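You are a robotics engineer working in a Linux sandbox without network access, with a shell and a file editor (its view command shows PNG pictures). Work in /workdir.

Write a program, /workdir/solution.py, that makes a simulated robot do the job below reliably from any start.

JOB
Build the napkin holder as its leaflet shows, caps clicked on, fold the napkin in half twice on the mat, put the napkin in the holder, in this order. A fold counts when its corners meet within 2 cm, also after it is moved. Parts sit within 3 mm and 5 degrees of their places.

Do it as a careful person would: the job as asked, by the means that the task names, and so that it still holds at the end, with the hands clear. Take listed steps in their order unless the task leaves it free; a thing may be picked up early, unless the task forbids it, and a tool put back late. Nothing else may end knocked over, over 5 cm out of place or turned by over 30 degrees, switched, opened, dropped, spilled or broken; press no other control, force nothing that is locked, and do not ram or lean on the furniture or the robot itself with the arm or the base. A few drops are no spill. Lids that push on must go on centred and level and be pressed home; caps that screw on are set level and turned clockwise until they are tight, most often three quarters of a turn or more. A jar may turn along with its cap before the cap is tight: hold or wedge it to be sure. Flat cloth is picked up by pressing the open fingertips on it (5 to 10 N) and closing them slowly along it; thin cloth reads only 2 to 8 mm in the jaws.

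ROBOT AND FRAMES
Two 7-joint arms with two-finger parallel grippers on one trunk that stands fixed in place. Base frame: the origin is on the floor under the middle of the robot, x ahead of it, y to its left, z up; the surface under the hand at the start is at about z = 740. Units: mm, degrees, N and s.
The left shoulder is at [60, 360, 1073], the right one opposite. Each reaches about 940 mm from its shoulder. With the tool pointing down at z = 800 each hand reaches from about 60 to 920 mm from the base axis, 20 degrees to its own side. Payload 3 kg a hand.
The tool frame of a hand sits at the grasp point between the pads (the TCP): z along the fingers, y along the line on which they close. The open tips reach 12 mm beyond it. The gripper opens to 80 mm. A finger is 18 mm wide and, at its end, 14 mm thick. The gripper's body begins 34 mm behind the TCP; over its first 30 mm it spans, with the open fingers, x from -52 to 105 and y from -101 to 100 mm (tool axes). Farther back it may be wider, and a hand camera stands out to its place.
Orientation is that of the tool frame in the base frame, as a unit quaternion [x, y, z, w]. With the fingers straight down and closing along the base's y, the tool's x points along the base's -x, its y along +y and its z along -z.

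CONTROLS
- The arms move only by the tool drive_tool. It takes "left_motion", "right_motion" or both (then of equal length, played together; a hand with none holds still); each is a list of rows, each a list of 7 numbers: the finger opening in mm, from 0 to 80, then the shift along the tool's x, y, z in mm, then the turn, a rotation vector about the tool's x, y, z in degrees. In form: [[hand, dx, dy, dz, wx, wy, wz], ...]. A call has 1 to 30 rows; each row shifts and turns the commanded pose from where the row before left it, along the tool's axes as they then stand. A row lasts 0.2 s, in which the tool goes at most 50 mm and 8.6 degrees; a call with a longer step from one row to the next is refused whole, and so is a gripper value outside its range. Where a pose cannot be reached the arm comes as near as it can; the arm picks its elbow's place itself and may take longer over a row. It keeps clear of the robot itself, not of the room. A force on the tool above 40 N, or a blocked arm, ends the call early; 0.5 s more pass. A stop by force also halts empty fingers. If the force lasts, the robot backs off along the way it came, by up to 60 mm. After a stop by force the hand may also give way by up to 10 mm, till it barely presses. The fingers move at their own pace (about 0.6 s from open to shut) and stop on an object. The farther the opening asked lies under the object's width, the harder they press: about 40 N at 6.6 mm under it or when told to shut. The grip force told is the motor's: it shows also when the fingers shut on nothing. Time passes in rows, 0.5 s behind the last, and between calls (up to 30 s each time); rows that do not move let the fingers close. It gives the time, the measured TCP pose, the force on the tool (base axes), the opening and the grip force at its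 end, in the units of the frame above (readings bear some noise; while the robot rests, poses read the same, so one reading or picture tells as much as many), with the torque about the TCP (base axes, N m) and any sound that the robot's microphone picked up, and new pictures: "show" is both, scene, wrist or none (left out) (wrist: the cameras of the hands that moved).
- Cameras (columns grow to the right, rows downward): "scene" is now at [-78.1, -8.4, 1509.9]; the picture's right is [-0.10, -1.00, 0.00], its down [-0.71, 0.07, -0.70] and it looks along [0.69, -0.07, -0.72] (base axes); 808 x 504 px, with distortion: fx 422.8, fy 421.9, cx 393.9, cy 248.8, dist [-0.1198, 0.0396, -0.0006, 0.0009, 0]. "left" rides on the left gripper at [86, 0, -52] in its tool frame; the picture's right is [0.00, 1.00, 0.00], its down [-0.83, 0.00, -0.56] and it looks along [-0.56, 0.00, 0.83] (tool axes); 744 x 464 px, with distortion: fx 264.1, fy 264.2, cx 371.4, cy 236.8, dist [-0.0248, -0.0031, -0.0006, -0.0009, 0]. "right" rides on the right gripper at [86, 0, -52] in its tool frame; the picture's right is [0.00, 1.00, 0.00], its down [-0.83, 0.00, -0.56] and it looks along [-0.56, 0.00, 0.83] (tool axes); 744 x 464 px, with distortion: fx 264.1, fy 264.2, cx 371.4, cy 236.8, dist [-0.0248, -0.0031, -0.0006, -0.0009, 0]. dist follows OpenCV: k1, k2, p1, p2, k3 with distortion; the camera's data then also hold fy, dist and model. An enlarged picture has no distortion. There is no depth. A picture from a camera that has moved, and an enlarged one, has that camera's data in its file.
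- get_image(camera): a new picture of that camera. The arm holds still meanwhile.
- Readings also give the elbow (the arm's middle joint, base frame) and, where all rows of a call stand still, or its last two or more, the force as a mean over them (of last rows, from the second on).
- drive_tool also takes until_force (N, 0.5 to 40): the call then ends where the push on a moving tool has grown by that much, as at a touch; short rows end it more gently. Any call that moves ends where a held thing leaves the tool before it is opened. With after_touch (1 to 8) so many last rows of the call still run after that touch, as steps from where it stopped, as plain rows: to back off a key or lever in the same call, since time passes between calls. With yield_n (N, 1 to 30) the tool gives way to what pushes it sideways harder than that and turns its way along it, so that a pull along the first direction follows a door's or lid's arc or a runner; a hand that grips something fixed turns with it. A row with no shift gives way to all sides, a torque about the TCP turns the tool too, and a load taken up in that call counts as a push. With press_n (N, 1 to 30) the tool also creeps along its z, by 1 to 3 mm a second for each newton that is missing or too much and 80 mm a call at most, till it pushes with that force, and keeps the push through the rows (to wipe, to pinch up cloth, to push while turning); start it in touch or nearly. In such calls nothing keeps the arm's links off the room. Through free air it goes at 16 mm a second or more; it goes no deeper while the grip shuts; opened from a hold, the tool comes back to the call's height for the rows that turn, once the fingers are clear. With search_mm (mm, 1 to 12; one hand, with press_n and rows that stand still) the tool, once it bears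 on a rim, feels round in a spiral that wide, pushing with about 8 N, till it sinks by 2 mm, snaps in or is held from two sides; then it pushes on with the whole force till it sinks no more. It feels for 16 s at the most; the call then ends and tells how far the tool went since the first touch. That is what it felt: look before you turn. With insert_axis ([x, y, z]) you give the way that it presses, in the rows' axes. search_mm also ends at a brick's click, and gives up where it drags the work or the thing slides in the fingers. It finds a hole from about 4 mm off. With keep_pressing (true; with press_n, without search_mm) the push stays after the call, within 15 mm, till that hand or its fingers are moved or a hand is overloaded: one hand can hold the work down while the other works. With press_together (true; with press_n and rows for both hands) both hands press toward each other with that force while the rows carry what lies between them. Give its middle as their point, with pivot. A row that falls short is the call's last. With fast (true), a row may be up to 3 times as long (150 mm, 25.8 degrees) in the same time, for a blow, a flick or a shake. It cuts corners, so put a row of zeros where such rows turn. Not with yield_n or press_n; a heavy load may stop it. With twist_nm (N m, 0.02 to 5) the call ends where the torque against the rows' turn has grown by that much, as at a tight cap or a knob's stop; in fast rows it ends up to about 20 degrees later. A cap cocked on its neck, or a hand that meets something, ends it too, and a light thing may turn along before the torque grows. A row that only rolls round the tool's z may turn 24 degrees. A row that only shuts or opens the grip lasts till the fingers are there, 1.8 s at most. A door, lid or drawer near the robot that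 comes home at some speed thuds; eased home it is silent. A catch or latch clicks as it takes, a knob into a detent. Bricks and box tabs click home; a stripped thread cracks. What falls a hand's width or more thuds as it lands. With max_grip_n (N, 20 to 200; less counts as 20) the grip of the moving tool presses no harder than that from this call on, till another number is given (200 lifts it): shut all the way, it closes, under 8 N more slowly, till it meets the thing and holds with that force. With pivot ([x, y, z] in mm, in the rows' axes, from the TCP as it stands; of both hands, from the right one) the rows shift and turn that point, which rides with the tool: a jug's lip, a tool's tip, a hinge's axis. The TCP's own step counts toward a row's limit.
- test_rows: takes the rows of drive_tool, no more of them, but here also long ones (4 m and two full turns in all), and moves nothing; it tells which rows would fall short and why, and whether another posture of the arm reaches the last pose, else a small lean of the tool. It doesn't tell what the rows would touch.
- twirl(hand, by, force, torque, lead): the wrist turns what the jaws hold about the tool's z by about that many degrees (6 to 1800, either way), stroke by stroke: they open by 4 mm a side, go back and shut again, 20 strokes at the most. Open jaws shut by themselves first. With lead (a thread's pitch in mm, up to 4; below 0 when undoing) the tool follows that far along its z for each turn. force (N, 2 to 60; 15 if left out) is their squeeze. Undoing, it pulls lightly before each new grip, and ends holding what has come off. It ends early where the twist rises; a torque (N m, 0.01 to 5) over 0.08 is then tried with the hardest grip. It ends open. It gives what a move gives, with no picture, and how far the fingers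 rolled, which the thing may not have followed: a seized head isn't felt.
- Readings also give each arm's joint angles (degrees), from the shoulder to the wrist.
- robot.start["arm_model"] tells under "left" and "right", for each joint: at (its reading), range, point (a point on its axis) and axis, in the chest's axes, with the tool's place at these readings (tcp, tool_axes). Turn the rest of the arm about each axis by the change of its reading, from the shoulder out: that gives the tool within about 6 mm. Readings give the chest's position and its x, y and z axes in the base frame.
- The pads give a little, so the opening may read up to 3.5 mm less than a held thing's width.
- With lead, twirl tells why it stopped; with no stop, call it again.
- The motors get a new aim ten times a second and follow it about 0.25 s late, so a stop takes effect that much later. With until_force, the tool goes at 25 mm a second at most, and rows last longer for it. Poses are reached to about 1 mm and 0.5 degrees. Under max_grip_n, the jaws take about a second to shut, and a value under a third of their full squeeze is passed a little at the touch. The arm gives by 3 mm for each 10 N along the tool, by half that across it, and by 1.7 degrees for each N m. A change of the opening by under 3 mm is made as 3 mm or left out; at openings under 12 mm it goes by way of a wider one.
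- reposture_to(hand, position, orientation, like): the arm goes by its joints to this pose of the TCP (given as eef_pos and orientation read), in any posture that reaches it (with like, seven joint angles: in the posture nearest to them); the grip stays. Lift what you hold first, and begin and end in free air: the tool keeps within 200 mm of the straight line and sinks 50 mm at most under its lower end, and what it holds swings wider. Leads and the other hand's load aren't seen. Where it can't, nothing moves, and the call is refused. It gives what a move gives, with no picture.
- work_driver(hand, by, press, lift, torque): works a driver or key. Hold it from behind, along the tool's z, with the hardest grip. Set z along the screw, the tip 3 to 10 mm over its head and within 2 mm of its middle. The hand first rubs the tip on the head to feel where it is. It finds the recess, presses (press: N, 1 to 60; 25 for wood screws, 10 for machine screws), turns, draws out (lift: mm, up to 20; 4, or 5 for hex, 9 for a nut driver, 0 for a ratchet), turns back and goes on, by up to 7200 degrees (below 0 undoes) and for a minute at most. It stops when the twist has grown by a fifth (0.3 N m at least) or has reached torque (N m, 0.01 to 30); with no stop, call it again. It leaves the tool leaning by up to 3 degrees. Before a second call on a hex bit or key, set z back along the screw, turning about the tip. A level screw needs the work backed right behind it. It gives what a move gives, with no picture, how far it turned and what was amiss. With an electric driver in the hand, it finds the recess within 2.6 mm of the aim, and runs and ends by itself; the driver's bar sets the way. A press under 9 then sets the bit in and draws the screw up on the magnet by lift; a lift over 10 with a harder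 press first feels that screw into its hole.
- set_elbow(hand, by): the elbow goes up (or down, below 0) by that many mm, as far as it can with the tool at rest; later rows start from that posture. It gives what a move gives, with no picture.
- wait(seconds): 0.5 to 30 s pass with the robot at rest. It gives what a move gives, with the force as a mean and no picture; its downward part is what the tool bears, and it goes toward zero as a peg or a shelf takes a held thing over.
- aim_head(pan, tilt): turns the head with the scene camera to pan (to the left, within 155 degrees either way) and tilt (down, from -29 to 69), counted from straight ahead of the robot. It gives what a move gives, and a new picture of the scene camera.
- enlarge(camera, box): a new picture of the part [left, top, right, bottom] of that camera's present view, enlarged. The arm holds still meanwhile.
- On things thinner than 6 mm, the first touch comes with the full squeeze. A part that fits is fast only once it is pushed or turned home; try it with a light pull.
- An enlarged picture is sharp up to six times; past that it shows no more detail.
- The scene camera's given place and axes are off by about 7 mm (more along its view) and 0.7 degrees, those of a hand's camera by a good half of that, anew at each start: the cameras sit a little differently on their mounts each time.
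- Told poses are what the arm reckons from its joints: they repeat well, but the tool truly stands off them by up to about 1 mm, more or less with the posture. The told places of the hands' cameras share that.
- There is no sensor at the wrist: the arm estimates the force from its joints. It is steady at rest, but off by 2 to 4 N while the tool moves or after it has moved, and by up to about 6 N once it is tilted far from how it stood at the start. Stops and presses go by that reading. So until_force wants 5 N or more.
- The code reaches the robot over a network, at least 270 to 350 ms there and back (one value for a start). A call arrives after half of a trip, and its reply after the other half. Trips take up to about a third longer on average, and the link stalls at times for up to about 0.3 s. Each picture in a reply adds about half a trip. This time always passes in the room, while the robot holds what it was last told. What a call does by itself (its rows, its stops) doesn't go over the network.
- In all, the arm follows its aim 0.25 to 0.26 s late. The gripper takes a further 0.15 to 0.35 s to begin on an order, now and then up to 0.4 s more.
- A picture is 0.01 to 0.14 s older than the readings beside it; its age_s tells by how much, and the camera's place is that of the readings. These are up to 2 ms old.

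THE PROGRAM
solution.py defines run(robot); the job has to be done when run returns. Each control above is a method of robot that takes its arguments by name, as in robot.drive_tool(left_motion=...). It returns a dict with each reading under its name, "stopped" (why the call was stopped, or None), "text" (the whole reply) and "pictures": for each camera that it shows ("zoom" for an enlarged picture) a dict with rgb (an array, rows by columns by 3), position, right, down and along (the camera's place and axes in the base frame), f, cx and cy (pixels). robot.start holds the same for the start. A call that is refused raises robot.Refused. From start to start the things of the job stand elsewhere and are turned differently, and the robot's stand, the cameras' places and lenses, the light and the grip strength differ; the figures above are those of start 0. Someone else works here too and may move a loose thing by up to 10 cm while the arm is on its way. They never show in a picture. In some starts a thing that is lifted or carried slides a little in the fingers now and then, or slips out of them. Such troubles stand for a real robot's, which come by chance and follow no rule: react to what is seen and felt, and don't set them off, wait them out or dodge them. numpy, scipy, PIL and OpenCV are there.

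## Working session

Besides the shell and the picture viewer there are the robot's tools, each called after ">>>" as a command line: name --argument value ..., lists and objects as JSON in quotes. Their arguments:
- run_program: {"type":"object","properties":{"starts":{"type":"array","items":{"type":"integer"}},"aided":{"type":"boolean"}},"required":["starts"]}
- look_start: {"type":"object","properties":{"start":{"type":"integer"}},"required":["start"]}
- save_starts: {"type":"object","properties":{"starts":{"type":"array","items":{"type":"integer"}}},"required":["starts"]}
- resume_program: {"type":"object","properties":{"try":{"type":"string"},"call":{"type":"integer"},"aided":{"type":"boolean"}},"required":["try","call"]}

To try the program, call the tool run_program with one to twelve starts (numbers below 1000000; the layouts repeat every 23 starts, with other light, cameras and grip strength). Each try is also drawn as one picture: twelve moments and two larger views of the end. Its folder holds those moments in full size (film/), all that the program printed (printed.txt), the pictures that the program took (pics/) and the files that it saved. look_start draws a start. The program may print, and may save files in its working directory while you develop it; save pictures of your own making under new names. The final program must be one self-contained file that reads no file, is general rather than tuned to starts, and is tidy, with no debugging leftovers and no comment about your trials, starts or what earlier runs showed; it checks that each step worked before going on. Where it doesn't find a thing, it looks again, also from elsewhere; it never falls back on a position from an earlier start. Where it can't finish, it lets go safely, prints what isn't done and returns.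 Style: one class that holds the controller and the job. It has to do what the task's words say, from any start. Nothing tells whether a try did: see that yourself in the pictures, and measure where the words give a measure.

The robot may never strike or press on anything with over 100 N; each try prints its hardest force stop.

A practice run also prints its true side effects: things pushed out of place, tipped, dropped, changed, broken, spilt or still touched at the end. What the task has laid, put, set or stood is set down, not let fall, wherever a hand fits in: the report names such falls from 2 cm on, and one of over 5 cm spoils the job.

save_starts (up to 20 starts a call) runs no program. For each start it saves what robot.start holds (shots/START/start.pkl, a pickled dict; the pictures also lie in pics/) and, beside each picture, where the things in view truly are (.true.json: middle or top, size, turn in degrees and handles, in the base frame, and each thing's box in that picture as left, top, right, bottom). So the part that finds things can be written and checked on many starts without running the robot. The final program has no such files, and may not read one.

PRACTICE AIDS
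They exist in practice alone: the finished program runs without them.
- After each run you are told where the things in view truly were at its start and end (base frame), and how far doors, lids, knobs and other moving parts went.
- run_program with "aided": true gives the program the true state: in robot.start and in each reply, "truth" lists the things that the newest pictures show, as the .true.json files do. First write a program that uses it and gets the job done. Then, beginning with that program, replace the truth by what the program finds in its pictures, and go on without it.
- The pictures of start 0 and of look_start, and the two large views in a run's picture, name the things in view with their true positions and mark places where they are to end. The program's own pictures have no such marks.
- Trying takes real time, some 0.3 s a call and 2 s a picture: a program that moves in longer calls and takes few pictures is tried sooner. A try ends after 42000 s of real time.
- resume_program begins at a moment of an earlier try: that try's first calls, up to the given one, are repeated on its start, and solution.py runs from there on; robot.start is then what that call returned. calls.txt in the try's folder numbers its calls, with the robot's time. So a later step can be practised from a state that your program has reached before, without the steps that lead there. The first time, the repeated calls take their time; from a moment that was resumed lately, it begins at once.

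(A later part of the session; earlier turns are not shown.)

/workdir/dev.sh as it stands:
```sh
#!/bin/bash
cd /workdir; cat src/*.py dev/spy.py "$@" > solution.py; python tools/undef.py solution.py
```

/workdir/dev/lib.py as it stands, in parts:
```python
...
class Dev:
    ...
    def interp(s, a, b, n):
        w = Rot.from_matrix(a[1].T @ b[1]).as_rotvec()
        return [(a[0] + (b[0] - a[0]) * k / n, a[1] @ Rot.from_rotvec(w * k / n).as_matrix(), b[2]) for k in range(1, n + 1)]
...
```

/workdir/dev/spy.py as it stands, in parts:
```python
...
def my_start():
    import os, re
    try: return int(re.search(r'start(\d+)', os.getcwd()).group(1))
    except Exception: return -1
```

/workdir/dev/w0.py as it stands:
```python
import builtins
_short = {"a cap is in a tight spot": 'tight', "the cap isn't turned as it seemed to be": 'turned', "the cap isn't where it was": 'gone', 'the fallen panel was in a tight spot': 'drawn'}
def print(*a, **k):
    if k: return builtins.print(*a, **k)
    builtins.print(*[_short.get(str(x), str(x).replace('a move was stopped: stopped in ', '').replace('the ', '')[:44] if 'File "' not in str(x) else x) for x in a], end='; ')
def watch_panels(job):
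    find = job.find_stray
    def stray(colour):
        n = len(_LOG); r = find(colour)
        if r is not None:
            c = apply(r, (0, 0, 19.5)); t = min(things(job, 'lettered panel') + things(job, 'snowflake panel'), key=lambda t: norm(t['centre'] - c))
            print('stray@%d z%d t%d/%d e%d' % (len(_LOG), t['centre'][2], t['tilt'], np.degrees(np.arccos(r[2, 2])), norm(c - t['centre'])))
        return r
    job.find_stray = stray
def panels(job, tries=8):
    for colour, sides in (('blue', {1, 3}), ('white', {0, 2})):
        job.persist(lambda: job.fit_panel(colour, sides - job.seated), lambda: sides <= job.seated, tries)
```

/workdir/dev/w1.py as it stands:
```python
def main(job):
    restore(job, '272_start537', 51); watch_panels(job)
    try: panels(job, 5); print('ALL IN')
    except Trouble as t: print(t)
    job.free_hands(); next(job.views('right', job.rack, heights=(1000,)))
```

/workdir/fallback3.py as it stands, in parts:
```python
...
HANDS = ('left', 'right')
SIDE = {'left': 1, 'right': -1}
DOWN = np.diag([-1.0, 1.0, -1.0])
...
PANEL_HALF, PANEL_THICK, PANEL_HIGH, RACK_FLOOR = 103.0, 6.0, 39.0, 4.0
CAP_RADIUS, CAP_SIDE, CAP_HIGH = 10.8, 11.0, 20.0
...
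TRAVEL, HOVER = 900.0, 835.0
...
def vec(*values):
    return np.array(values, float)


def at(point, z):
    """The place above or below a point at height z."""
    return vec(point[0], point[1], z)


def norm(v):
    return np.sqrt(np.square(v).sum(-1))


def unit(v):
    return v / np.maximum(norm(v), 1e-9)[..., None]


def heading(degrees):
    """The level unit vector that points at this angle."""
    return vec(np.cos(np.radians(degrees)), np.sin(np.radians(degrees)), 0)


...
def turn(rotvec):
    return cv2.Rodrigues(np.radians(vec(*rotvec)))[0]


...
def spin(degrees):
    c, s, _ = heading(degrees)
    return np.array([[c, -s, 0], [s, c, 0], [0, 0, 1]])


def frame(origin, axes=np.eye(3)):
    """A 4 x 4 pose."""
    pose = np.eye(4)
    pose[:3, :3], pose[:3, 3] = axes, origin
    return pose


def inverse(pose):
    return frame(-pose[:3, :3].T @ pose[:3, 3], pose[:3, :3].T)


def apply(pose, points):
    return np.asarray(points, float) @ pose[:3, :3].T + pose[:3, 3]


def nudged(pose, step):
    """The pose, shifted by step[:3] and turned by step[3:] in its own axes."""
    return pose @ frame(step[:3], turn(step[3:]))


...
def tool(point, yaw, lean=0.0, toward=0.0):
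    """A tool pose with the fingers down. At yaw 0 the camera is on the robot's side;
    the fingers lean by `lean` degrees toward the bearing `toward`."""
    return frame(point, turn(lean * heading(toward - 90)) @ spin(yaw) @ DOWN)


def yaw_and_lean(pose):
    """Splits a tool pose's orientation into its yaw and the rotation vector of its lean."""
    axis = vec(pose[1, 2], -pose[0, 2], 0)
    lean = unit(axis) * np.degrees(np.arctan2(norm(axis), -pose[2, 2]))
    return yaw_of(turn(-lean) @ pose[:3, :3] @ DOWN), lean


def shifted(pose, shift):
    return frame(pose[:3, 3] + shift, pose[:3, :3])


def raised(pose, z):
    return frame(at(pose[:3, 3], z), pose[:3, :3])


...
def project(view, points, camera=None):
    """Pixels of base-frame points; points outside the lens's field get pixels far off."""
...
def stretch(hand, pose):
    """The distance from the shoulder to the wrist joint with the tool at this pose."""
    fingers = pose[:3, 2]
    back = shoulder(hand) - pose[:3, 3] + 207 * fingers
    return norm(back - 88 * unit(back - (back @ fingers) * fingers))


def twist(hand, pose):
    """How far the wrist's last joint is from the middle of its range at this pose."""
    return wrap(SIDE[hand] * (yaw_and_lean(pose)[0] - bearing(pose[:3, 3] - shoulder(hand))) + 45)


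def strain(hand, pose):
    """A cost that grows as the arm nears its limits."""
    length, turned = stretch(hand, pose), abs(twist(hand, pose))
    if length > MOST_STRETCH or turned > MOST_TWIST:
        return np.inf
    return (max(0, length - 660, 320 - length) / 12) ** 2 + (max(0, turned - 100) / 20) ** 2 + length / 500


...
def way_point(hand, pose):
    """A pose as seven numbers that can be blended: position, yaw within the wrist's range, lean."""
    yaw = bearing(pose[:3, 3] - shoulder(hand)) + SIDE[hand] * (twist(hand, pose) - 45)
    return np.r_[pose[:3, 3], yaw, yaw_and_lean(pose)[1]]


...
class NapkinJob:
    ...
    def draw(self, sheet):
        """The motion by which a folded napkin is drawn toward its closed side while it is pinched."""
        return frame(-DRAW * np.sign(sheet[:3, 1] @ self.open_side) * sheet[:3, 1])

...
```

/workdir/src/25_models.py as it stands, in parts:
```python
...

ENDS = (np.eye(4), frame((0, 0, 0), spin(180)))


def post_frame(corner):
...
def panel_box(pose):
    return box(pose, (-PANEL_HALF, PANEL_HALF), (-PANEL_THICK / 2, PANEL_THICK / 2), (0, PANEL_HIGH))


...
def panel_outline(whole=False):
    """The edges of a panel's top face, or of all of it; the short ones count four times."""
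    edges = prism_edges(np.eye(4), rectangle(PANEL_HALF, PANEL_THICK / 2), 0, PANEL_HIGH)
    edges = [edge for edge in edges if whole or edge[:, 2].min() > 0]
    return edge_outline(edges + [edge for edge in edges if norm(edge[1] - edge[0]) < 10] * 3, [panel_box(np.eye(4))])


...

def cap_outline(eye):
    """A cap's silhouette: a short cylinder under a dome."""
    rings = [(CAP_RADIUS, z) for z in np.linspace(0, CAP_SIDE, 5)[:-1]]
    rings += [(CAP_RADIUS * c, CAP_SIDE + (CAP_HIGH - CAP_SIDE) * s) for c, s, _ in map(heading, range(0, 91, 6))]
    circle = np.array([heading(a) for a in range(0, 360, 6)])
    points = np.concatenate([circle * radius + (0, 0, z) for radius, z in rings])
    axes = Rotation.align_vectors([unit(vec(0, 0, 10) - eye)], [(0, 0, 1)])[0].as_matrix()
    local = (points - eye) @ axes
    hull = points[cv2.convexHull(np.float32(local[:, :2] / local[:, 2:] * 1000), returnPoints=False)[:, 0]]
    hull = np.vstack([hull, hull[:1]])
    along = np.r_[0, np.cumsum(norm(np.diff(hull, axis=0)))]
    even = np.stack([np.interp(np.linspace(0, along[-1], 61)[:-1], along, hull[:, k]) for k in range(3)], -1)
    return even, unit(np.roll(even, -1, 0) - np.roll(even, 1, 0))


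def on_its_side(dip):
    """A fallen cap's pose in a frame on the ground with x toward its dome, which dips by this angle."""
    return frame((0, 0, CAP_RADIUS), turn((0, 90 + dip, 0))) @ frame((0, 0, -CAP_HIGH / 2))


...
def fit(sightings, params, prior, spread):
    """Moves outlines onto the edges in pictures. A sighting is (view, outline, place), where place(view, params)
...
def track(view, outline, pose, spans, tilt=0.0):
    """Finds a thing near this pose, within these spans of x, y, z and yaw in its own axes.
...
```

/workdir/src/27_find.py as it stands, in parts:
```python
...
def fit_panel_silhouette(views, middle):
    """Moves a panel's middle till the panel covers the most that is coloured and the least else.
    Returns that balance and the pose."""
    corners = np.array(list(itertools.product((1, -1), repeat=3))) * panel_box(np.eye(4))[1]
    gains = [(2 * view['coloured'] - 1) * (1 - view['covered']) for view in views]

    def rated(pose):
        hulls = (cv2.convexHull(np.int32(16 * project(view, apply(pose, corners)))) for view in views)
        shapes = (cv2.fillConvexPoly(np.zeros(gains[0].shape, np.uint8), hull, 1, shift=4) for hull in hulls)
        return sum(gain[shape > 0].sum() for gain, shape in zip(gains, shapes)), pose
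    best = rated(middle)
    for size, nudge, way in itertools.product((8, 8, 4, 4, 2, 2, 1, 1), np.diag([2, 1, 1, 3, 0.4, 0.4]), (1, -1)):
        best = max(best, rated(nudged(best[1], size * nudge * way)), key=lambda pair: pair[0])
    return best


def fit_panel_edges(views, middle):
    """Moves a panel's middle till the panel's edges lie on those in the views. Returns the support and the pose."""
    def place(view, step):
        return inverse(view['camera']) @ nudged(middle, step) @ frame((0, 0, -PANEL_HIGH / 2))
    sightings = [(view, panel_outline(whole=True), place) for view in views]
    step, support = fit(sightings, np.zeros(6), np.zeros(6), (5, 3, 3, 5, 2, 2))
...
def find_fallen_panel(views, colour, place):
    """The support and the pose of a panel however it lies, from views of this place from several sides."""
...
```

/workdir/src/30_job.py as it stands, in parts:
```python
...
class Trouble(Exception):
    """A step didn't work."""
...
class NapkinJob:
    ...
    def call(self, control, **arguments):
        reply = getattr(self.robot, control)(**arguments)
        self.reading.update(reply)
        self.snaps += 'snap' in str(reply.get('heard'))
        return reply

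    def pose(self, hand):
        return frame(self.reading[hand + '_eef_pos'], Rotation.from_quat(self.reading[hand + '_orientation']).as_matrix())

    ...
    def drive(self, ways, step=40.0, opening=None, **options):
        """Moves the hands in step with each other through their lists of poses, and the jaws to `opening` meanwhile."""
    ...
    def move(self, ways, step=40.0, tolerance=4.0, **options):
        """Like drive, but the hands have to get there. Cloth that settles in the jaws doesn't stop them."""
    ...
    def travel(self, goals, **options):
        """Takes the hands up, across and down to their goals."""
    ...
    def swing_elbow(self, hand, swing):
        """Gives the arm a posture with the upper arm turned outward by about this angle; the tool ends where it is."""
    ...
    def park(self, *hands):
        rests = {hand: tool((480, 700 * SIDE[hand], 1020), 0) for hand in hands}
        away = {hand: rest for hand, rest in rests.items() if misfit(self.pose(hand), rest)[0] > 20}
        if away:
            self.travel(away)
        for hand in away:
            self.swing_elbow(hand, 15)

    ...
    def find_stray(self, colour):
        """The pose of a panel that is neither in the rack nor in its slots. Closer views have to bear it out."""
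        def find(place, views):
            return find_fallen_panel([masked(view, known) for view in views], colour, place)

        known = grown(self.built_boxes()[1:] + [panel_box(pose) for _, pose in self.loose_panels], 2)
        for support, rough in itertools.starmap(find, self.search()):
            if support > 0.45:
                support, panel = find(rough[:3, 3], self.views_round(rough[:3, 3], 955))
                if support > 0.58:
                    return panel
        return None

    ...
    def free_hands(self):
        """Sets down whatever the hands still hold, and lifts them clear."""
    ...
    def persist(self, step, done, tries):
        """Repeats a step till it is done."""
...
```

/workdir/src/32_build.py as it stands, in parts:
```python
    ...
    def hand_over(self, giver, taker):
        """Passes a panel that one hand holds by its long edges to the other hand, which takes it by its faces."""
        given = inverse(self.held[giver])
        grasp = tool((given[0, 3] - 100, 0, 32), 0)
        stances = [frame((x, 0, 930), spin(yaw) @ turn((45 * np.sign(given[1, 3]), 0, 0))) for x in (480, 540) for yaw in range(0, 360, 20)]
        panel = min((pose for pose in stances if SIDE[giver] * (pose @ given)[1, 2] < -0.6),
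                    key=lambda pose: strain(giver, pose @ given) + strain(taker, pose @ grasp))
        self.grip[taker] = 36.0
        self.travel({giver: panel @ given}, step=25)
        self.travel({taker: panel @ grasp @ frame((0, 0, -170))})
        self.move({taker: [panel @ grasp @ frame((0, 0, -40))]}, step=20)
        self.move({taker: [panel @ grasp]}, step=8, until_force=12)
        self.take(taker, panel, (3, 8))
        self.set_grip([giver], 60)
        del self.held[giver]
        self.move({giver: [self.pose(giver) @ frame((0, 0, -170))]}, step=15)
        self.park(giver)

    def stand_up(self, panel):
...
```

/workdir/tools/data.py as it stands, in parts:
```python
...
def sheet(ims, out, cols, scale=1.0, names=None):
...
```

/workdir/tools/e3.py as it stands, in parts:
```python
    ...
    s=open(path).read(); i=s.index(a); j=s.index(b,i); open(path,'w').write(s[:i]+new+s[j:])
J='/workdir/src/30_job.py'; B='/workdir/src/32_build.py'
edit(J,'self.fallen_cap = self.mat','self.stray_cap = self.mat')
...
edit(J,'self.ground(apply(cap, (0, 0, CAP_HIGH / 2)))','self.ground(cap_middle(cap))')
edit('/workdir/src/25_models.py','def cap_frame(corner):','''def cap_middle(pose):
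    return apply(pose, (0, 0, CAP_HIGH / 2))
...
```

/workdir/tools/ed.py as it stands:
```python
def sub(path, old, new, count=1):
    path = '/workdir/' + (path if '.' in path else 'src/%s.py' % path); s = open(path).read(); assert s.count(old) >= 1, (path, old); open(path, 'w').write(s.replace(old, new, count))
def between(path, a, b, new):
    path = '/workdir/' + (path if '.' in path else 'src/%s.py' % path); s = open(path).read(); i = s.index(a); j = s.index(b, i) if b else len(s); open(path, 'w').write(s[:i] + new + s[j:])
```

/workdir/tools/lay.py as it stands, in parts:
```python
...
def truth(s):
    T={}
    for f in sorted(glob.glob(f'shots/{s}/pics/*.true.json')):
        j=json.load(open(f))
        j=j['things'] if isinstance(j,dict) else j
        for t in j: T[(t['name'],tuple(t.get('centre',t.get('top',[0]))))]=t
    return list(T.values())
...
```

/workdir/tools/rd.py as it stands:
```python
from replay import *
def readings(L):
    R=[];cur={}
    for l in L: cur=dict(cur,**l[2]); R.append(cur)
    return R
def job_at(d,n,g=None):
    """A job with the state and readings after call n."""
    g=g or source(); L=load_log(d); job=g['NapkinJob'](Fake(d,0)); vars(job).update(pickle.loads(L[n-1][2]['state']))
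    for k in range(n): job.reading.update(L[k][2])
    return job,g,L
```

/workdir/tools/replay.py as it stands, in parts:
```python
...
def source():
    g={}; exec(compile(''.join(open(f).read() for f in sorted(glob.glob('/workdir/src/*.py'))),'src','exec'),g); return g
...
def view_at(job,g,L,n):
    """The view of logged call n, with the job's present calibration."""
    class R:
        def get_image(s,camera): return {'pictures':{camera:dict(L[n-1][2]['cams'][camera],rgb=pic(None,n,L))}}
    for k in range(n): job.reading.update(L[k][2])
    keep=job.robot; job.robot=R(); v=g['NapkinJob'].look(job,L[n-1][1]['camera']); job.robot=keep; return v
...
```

```bash
cd /workdir/tools && ls | tr '\n' ' ' | cut -c1-900; cat > t49.py <<'E'
from rd import *
g=source(); globals().update(g)
for giver,taker in (('right','left'),):
  for face in (1,-1):
    given=tool((80,face*9.5,PANEL_HIGH/2),180,90,-90*face); grasp=tool((given[0,3]-100,0,32),0); back=frame((0,0,-170))
    rows=[]
    for x,y,z,yaw in itertools.product((480,540,600,660),(0,),(930,),range(0,360,20)):
        P=frame((x,y,z),spin(yaw)@turn((45*np.sign(given[1,3]),0,0)))
        if SIDE[giver]*(P@given)[1,2]<-0.6:
            ps=[(giver,P@given),(giver,P@given@back),(taker,P@grasp),(taker,P@grasp@back)]
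            rows.append((sum(strain(*p)+max(0,420-stretch(*p))/10 for p in ps),x,y,z,yaw,[round(stretch(*p)) for p in ps],[round(twist(*p)) for p in ps]))
    for r in sorted(rows)[:5]: print(face,r)
E
python t49.py
```

```text
allv.py cam.py capchk.pkl caps.py colors.py cp2.py data.py e.py e1.py e2.py e3.py ed.py en.py eo.py events.py ex.py ex2.py f2.py fc.py flat.pkl fz.py grid.py gw.py hist.py hv.py hv2.py lay.py lc.py lt.py mounts.pkl naps.py napv.py np.py off.py pl.py plan.py pp.py rd.py replay.py ro.py ro2.py ro3.py sc.py sheet.py shots.py st.py st1.py st2.py sum.py summ.sh t1.py t10.py t11.py t12.py t13.py t14.py t15.py t16.py t2.py t20.py t21.py t22.py t23.py t24.py t25.py t26.py t27.py t28.py t29.py t3.py t30.py t304.py t31.py t32.py t33.py t34.py t35.py t36.py t37.py t38.py t39.py t4.py t40.py t41.py t42.py t43.py t44.py t45.py t46.py t47.py t48.py t5.py t6.py t7.py t8.py t9.py th.py tilt.py touch.py ts.py ts2.py ts3.py ts4.py ts5.py undef.py vis.py ww.py zm.py zs.py zz.py 
1 (np.float64(4.0947399169366925), 660, 0, 930, 200, [520, 553, 515, 459], [58, 47, -86, -94])
1 (np.float64(4.835547798189015), 660, 0, 930, 180, [481, 461, 563, 553], [80, 70, -106, -116])
1 (np.float64(5.419062867165129), 600, 0, 930, 200, [463, 496, 460, 402], [61, 49, -84, -92])
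1 (np.float64(5.720227812204117), 600, 0, 930, 180, [427, 405, 506, 496], [84, 73, -104, -114])
1 (np.float64(11.648576665351083), 660, 0, 930, 160, [468, 395, 621, 655], [102, 95, -126, -136])
-1 (np.float64(4.1465017088331715), 600, 0, 930, 340, [524, 466, 523, 559], [-86, -94, 57, 46])
-1 (np.float64(4.60041342480251), 600, 0, 930, 0, [573, 557, 469, 457], [-104, -113, 78, 68])
-1 (np.float64(4.6037638941916), 660, 0, 930, 340, [580, 524, 581, 617], [-88, -95, 54, 44])
-1 (np.float64(4.770329461729709), 540, 0, 930, 340, [469, 409, 467, 502], [-84, -91, 60, 48])
-1 (np.float64(5.24317714967153), 660, 0, 930, 0, [629, 614, 525, 515], [-107, -115, 75, 66])
```

```bash
cd /workdir/tools && python - <<'E'
from ed import *
between('25_models','def cap_outline(eye):','def on_its_side(','''def silhouette(points, eye, count):
    """So many points, with their directions, evenly round a convex shape as it shows from the eye."""
    axes = Rotation.align_vectors([unit(vec(0, 0, 10) - eye)], [(0, 0, 1)])[0].as_matrix()
    local = (points - eye) @ axes
    hull = points[cv2.convexHull(np.float32(local[:, :2] / local[:, 2:] * 1000), returnPoints=False)[:, 0]]
    hull = np.vstack([hull, hull[:1]])
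    along = np.r_[0, np.cumsum(norm(np.diff(hull, axis=0)))]
    even = np.stack([np.interp(np.linspace(0, along[-1], count + 1)[:-1], along, hull[:, k]) for k in range(3)], -1)
    return even, unit(np.roll(even, -1, 0) - np.roll(even, 1, 0))


def cap_outline(eye):
    """A cap's silhouette: a short cylinder under a dome."""
    rings = [(CAP_RADIUS, z) for z in np.linspace(0, CAP_SIDE, 5)[:-1]]
    rings += [(CAP_RADIUS * c, CAP_SIDE + (CAP_HIGH - CAP_SIDE) * s) for c, s, _ in map(heading, range(0, 91, 6))]
    circle = np.array([heading(a) for a in range(0, 360, 6)])
    return silhouette(np.concatenate([circle * radius + (0, 0, z) for radius, z in rings]), eye, 60)


''')
sub('25_models','''ENDS = (np.eye(4), frame((0, 0, 0), spin(180)))
''','''ENDS = (np.eye(4), frame((0, 0, 0), spin(180)))
PANEL_CORNERS = np.array(list(itertools.product((1, -1), repeat=3))) * (PANEL_HALF, PANEL_THICK / 2, PANEL_HIGH / 2)
''')
sub('27_find','''    corners = np.array(list(itertools.product((1, -1), repeat=3))) * panel_box(np.eye(4))[1]
''','')
sub('27_find','apply(pose, corners)))) for view','apply(pose, PANEL_CORNERS)))) for view')
sub('27_find','''        return inverse(view['camera']) @ nudged(middle, step) @ frame((0, 0, -PANEL_HIGH / 2))
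    sightings = [(view, panel_outline(whole=True), place) for view in views]''','''        return inverse(view['camera']) @ nudged(middle, step)
    sightings = [(view, lambda eye: silhouette(PANEL_CORNERS, eye, 140), place) for view in views]''')
between('32_build','''        stances = [frame((x, 0, 930)''','''        self.grip[taker] = 36.0''','''        back = frame((0, 0, -170))
        stances = [frame((600, 0, 930), spin(yaw) @ turn((45 * np.sign(given[1, 3]), 0, 0))) for yaw in range(0, 360, 20)]
        panel = min((pose for pose in stances if SIDE[giver] * (pose @ given)[1, 2] < -0.6),
                    key=lambda pose: sum(strain(giver, pose @ given @ way) + strain(taker, pose @ grasp @ way) for way in (np.eye(4), back)))
''')
sub('32_build','panel @ grasp @ frame((0, 0, -170))','panel @ grasp @ back')
sub('32_build','''self.pose(giver) @ frame((0, 0, -170))]}, step=15)
        self.park(giver)
''','''self.pose(giver) @ back]}, step=15)
        self.park(giver)
        self.travel({taker: tool(self.pose(taker)[:3, 3], yaw_and_lean(self.pose(taker))[0])})
        self.swing_elbow(taker, 15)
''')
E
python t48.py 275_ | grep -v sup0.00
```

```text
537 30 b sup0.31 n6 1s d152 z762 tilt77
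537 37 b sup0.52 n1 1s d47 z762 tilt77 => [-1, 0, -1] tilt88
537 44 b sup0.65 n2 1s d20 z762 tilt77 => [-1, 0, 2] tilt76
537 88 b sup0.34 n6 1s d146 z759 tilt90
537 95 b sup0.71 n6 2s d19 z759 tilt90 => [0, -1, 1] tilt84
537 102 b sup0.74 n7 2s d53 z759 tilt90 => [-1, 0, 3] tilt98
537 109 b sup0.71 n6 2s d21 z759 tilt90 => [-1, -1, 1] tilt83
537 135 b sup0.68 n8 2s d1 z759 tilt90 => [-1, -1, 2] tilt82
537 169 b sup0.16 n8 1s d147 z759 tilt90
537 176 b sup0.68 n6 2s d19 z759 tilt90 => [-1, -1, 2] tilt82
537 183 b sup0.71 n7 2s d53 z759 tilt90 => [-1, -1, 2] tilt83
537 190 b sup0.70 n6 2s d21 z759 tilt90 => [-1, -1, 1] tilt82
537 216 b sup0.66 n8 1s d3 z759 tilt90 => [-1, -1, 2] tilt82
537 260 b sup0.31 n8 1s d146 z759 tilt90
537 267 b sup0.68 n4 1s d20 z759 tilt90 => [-1, -1, 1] tilt83
537 338 b sup0.62 n3 1s => [561, -147, 769] tilt3
537 344 b sup0.51 n2 1s => [562, -147, 769] tilt2
537 357 b sup0.53 n4 1s => [561, -147, 769] tilt2
```

```bash
cd /workdir/tools && python - <<'E'
from ed import *
between('27_find','def fit_panel_edges(','def find_fallen_panel(','''def fit_panel_edges(views, middle):
    """Moves a panel's middle till its outline lies on edges in the views, each of which may be a little off.
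    Returns the support and the pose."""
    def place(k, view, step):
        return frame(at(step[6 + 2 * k:], 0)) @ inverse(view['camera']) @ nudged(middle, step[:6])
    sightings = [(view, lambda eye: silhouette(PANEL_CORNERS, eye, 140), functools.partial(place, k)) for k, view in enumerate(views)]
    spread = vec(5, 3, 3, 5, 2, 2, *[0.5] * 2 * len(views))
    step, support = fit(sightings, 0 * spread, 0 * spread, spread)
    return support, nudged(middle, step[:6])


''')
E
python t48.py 275_ | grep -v sup0.00
```

```text
537 30 b sup0.31 n5 1s d152 z762 tilt77
537 37 b sup0.85 n7 1s d47 z762 tilt77 => [0, -1, 2] tilt71
537 44 b sup0.86 n6 1s d20 z762 tilt77 => [0, 0, 2] tilt78
537 88 b sup0.90 n8 1s d146 z759 tilt90 => [0, 0, 4] tilt82
537 95 b sup0.69 n5 2s d19 z759 tilt90 => [-1, -1, 1] tilt84
537 102 b sup0.91 n7 2s d53 z759 tilt90 => [0, -1, 3] tilt97
537 109 b sup0.89 n1 2s d21 z759 tilt90 => [0, -1, 3] tilt98
537 128 b sup0.50 n1 1s d204 z759 tilt90 => [0, -1, -1] tilt76
537 135 b sup0.64 n8 2s d1 z759 tilt90 => [-1, -1, 2] tilt83
537 169 b sup0.91 n8 1s d147 z759 tilt90 => [0, 0, 4] tilt82
537 176 b sup0.69 n5 2s d19 z759 tilt90 => [-1, -1, 2] tilt83
537 183 b sup0.91 n4 2s d53 z759 tilt90 => [0, -1, 3] tilt97
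537 190 b sup0.76 n6 2s d21 z759 tilt90 => [-1, 0, 1] tilt96
537 209 b sup0.63 n1 1s d204 z759 tilt90 => [1, 0, 5] tilt82
537 216 b sup0.64 n8 2s d3 z759 tilt90 => [-1, -1, 2] tilt83
537 260 b sup0.90 n8 1s d146 z759 tilt90 => [0, 0, 4] tilt82
537 267 b sup0.72 n5 1s d20 z759 tilt90 => [-1, 0, 1] tilt96
537 338 b sup0.62 n4 1s => [560, -148, 770] tilt0
537 344 b sup0.88 n6 1s => [561, -147, 769] tilt0
537 357 b sup0.90 n5 1s => [561, -147, 769] tilt0
```

```bash
cd /workdir/tools && cat > t50.py <<'E'
from rd import *
d='/workdir/runs/275_start537'
job,g,L=job_at(d,99); globals().update(g)
t=[t for t in truth(L[98][2],'lettered panel') if t['tilt']>5][0]; print(t, job.mount)
views=[view_at(job,g,L,n) for n in (95,97,99)]
M=frame(t['centre'],spin(t['yaw'])@turn((90,0,0)))
out=lambda eye: silhouette(PANEL_CORNERS, eye, 140)
ims=[]
for v in views:
    P,s=track(v,out,M,(3,0.01,3,0),tilt=0.001); print(s,(P-M)[:3,3])
    im=draw(g,v,out,P,5); c=(project(v,apply(M,(70,0,0)))*5).astype(int); ims.append(im[c[1]-240:c[1]+240,c[0]-240:c[0]+240])
sheet(ims,'/workdir/v/a.png',3,1,[1,2,3])
E
python t50.py
```

```text
{'name': 'lettered panel', 'centre': [589.0, -405.0, 759.0], 'size': [206.0, 6.0, 39.0], 'yaw': -19.0, 'tilt': 90, 'foot_top_z': [756.0, 762.0]} {'left': array([-3.39,  3.79,  8.81,  0.07,  0.68,  0.62]), 'right': array([ 2.4 ,  8.88, -4.39,  0.06, -0.44,  0.1 ])}
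0.9285714285714286 [ 0.55 -1.56  0.  ]
0.9071428571428571 [ 0.4   1.95 -0.  ]
0.9857142857142858 [-1.56 -0.97 -0.  ]
```

View /workdir/v/a.png

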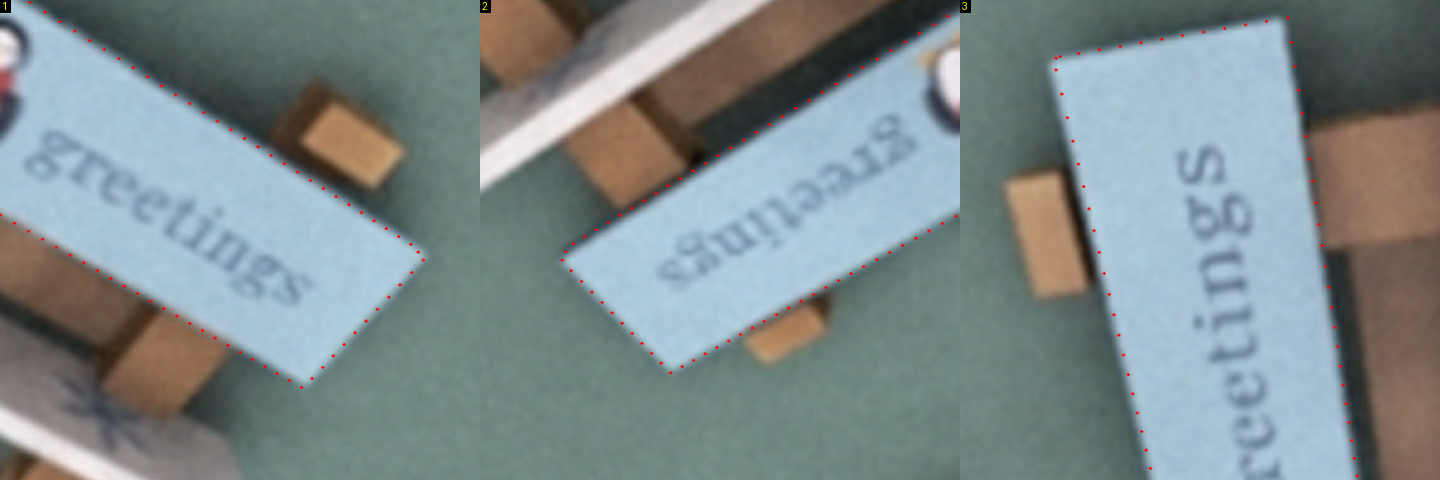

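```bash
cd /workdir/tools && python - <<'E'
from ed import *
between('27_find','def fit_panel_edges(','def find_fallen_panel(','''def fit_panel_edges(views, middle):
    """Moves a panel's middle till its outline lies on edges in the views, each of which may be a little off.
    Of a panel that lies flat, only the upper face is lit. Returns the support and the pose."""
    def place(k, view, step):
        return frame(at(step[6 + 2 * k:], 0)) @ inverse(view['camera']) @ nudged(middle, step[:6])
    lit = PANEL_CORNERS[np.sign(PANEL_CORNERS[:, 1]) * middle[2, 1] > -0.85]
    sightings = [(view, lambda eye: silhouette(lit, eye, 140), functools.partial(place, k)) for k, view in enumerate(views)]
    spread = vec(5, 3, 3, 5, 2, 2, *[0.3] * 2 * len(views))
    step, support = fit(sightings, 0 * spread, 0 * spread, spread)
    return support, nudged(middle, step[:6])


''')
E
python t48.py 275_ | grep -v sup0.00; cd ..; cat > dev/w2.py <<'E'
def main(job):
    rng = np.random.default_rng(my_start()); slot = job.slot_in; done = set(); watch_panels(job)
    def drop(hand, seat):
        if len(job.seated) in done: print('OK'); return slot(hand, seat)
        done.add(len(job.seated))
        start = job.pose(hand); goal = raised(job.holder @ seat @ inverse(job.held[hand]), TRAVEL)
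        if rng.random() < 0.3:
            job.move({hand: [raised(start, rng.uniform(830, 880))]}, step=10); job.grip[hand] = 24.0
            job.drive({hand: [shifted(job.pose(hand), vec(rng.uniform(-15, 15), rng.uniform(0, 30), 45))]}, step=15); builtins.print('\nLIFT', end=' ')
        else:
            a, b = way_point(hand, raised(start, TRAVEL)), way_point(hand, goal); p = a + (b - a) * rng.uniform(0, 0.95) ** 2
            job.travel({hand: frame(p[:3], turn(p[4:]) @ spin(p[3]) @ DOWN)}); job.grip[hand] = 24.0; job.drive({hand: [goal]}, step=rng.uniform(6, 40)); builtins.print('\nCARRY', end=' ')
        job.held.clear(); raise Trouble('#%d' % len(_LOG))
    job.slot_in = drop
    job.persist(job.survey, lambda: len(job.mount) == 2, 3)
    try: panels(job, 10); print('ALL IN')
    except Trouble as t: print(t)
    job.free_hands(); job.park(*HANDS); job.call('aim_head', pan=150, tilt=-20)
E
./dev.sh dev/w0.py dev/w1.py
```

```text
537 30 b sup0.32 n3 1s d152 z762 tilt77
537 37 b sup0.91 n3 1s d47 z762 tilt77 => [0, -1, 1] tilt75
537 44 b sup0.89 n3 1s d20 z762 tilt77 => [0, -1, 2] tilt74
537 88 b sup0.91 n8 1s d146 z759 tilt90 => [0, 0, 3] tilt91
537 95 b sup0.91 n6 2s d19 z759 tilt90 => [0, -1, 2] tilt90
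537 102 b sup0.91 n8 2s d53 z759 tilt90 => [-1, -1, 2] tilt89
537 109 b sup0.91 n6 2s d21 z759 tilt90 => [0, -1, 2] tilt90
537 135 b sup0.91 n8 2s d1 z759 tilt90 => [0, -1, 2] tilt90
537 169 b sup0.91 n8 1s d147 z759 tilt90 => [0, 1, 3] tilt91
537 176 b sup0.91 n6 2s d19 z759 tilt90 => [0, -1, 2] tilt90
537 183 b sup0.91 n8 2s d53 z759 tilt90 => [-1, -1, 2] tilt89
537 190 b sup0.91 n6 2s d21 z759 tilt90 => [-1, -1, 1] tilt89
537 216 b sup0.91 n8 2s d3 z759 tilt90 => [0, 0, 2] tilt89
537 260 b sup0.91 n8 1s d146 z759 tilt90 => [0, 0, 2] tilt91
537 267 b sup0.91 n6 1s d20 z759 tilt90 => [-1, -1, 2] tilt89
537 338 b sup0.64 n4 1s => [560, -148, 770] tilt0
537 344 b sup0.88 n6 1s => [561, -147, 770] tilt0
537 357 b sup0.90 n5 1s => [561, -146, 769] tilt0
```

>>> resume_program --try "272_start537" --call 51 --aided true

```text
start 537: the program ran to its end; ended at 645 s after 260 calls; force stops 0; side effects: none; picture: runs/276_start537/film.png
truly, at the start (base frame, mm): holder middle [596.0, -195.0, 768.0], turned -90.0 degrees; snowflake panel middle [600.0, -393.0, 764.0], turned -19.0 degrees; lettered panel middle [588.0, -427.0, 764.0], turned -19.0 degrees; snowflake panel middle [576.0, -461.0, 764.0], turned -19.0 degrees; lettered panel middle [564.0, -495.0, 764.0], turned -19.0 degrees; snow cap middle [749.0, -299.0, 750.0], turned 10.0 degrees; snow cap middle [773.0, -105.0, 750.0], turned -121.0 degrees; snow cap middle [774.0, -236.0, 750.0], turned 73.0 degrees; snow cap middle [799.0, -289.0, 750.0], turned -128.0 degrees; napkin middle [737.0, 172.0, 741.0], its own corners [[557.0, 326.0, 741.0], [581.0, -7.0, 741.0], [916.0, 24.0, 741.0], [893.0, 342.0, 741.0]], 98% lying open; mat top [710.0, 160.0, 740.0], turned 90.0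 degrees; holder top [596.0, -195.0, 748.0], turned 90.0 degrees; panel rest middle [582.0, -444.0, 748.0], turned -109.0 degrees; long snowflake arm middle [585.0, -572.0, 746.0], turned -3.0 degrees; long snowflake arm middle [585.0, -638.0, 746.0], turned 1.0 degrees; long snowflake arm middle [735.0, -572.0, 746.0], turned 3.0 degrees
truly, at the end (base frame, mm): holder middle [590.0, -198.0, 768.0], turned -90.0 degrees; snowflake panel middle [589.0, -308.0, 768.0], turned 0.0 degrees; lettered panel middle [700.0, -199.0, 768.0], turned 90.0 degrees; snowflake panel middle [591.0, -89.0, 768.0], turned 180.0 degrees; lettered panel middle [480.0, -198.0, 768.0], turned 90.0 degrees; snow cap middle [773.0, -105.0, 750.0], turned -121.0 degrees; snow cap middle [774.0, -236.0, 750.0], turned 73.0 degrees; snow cap middle [799.0, -289.0, 750.0], turned -128.0 degrees; napkin middle [737.0, 172.0, 741.0], its own corners [[557.0, 326.0, 741.0], [581.0, -7.0, 741.0], [916.0, 24.0, 741.0], [893.0, 342.0, 741.0]], 98% lying open; mat top [710.0, 160.0, 740.0], turned 90.0 degrees; holder top [590.0, -198.0, 748.0], turned 90.0 degrees; star ornament pack middle [550.0, 660.0, 778.0], turned -90.0 degrees; snowflake ornament pack middle [650.0, 660.0, 778.0], turned -84.0 degrees; penguin ornament pack middle [750.0, 660.0, 778.0], turned -87.0 degrees; panel rest middle [582.0, -440.0, 748.0], turned -109.0 degrees
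stray@41 z762 t77/74 e2; drawn; stray@92 z759 t90/89 e1; row 15 (right hand): held thing left tool; c; stray@139 z759 t90/89 e1; ALL IN; calls 260 time 645;
```

```bash
cd /workdir && sed -i 's/                if support > 0.58:/                if support > 0.62:/' src/30_job.py && ./dev.sh dev/w0.py dev/w2.py
```

```text
(no output)
```

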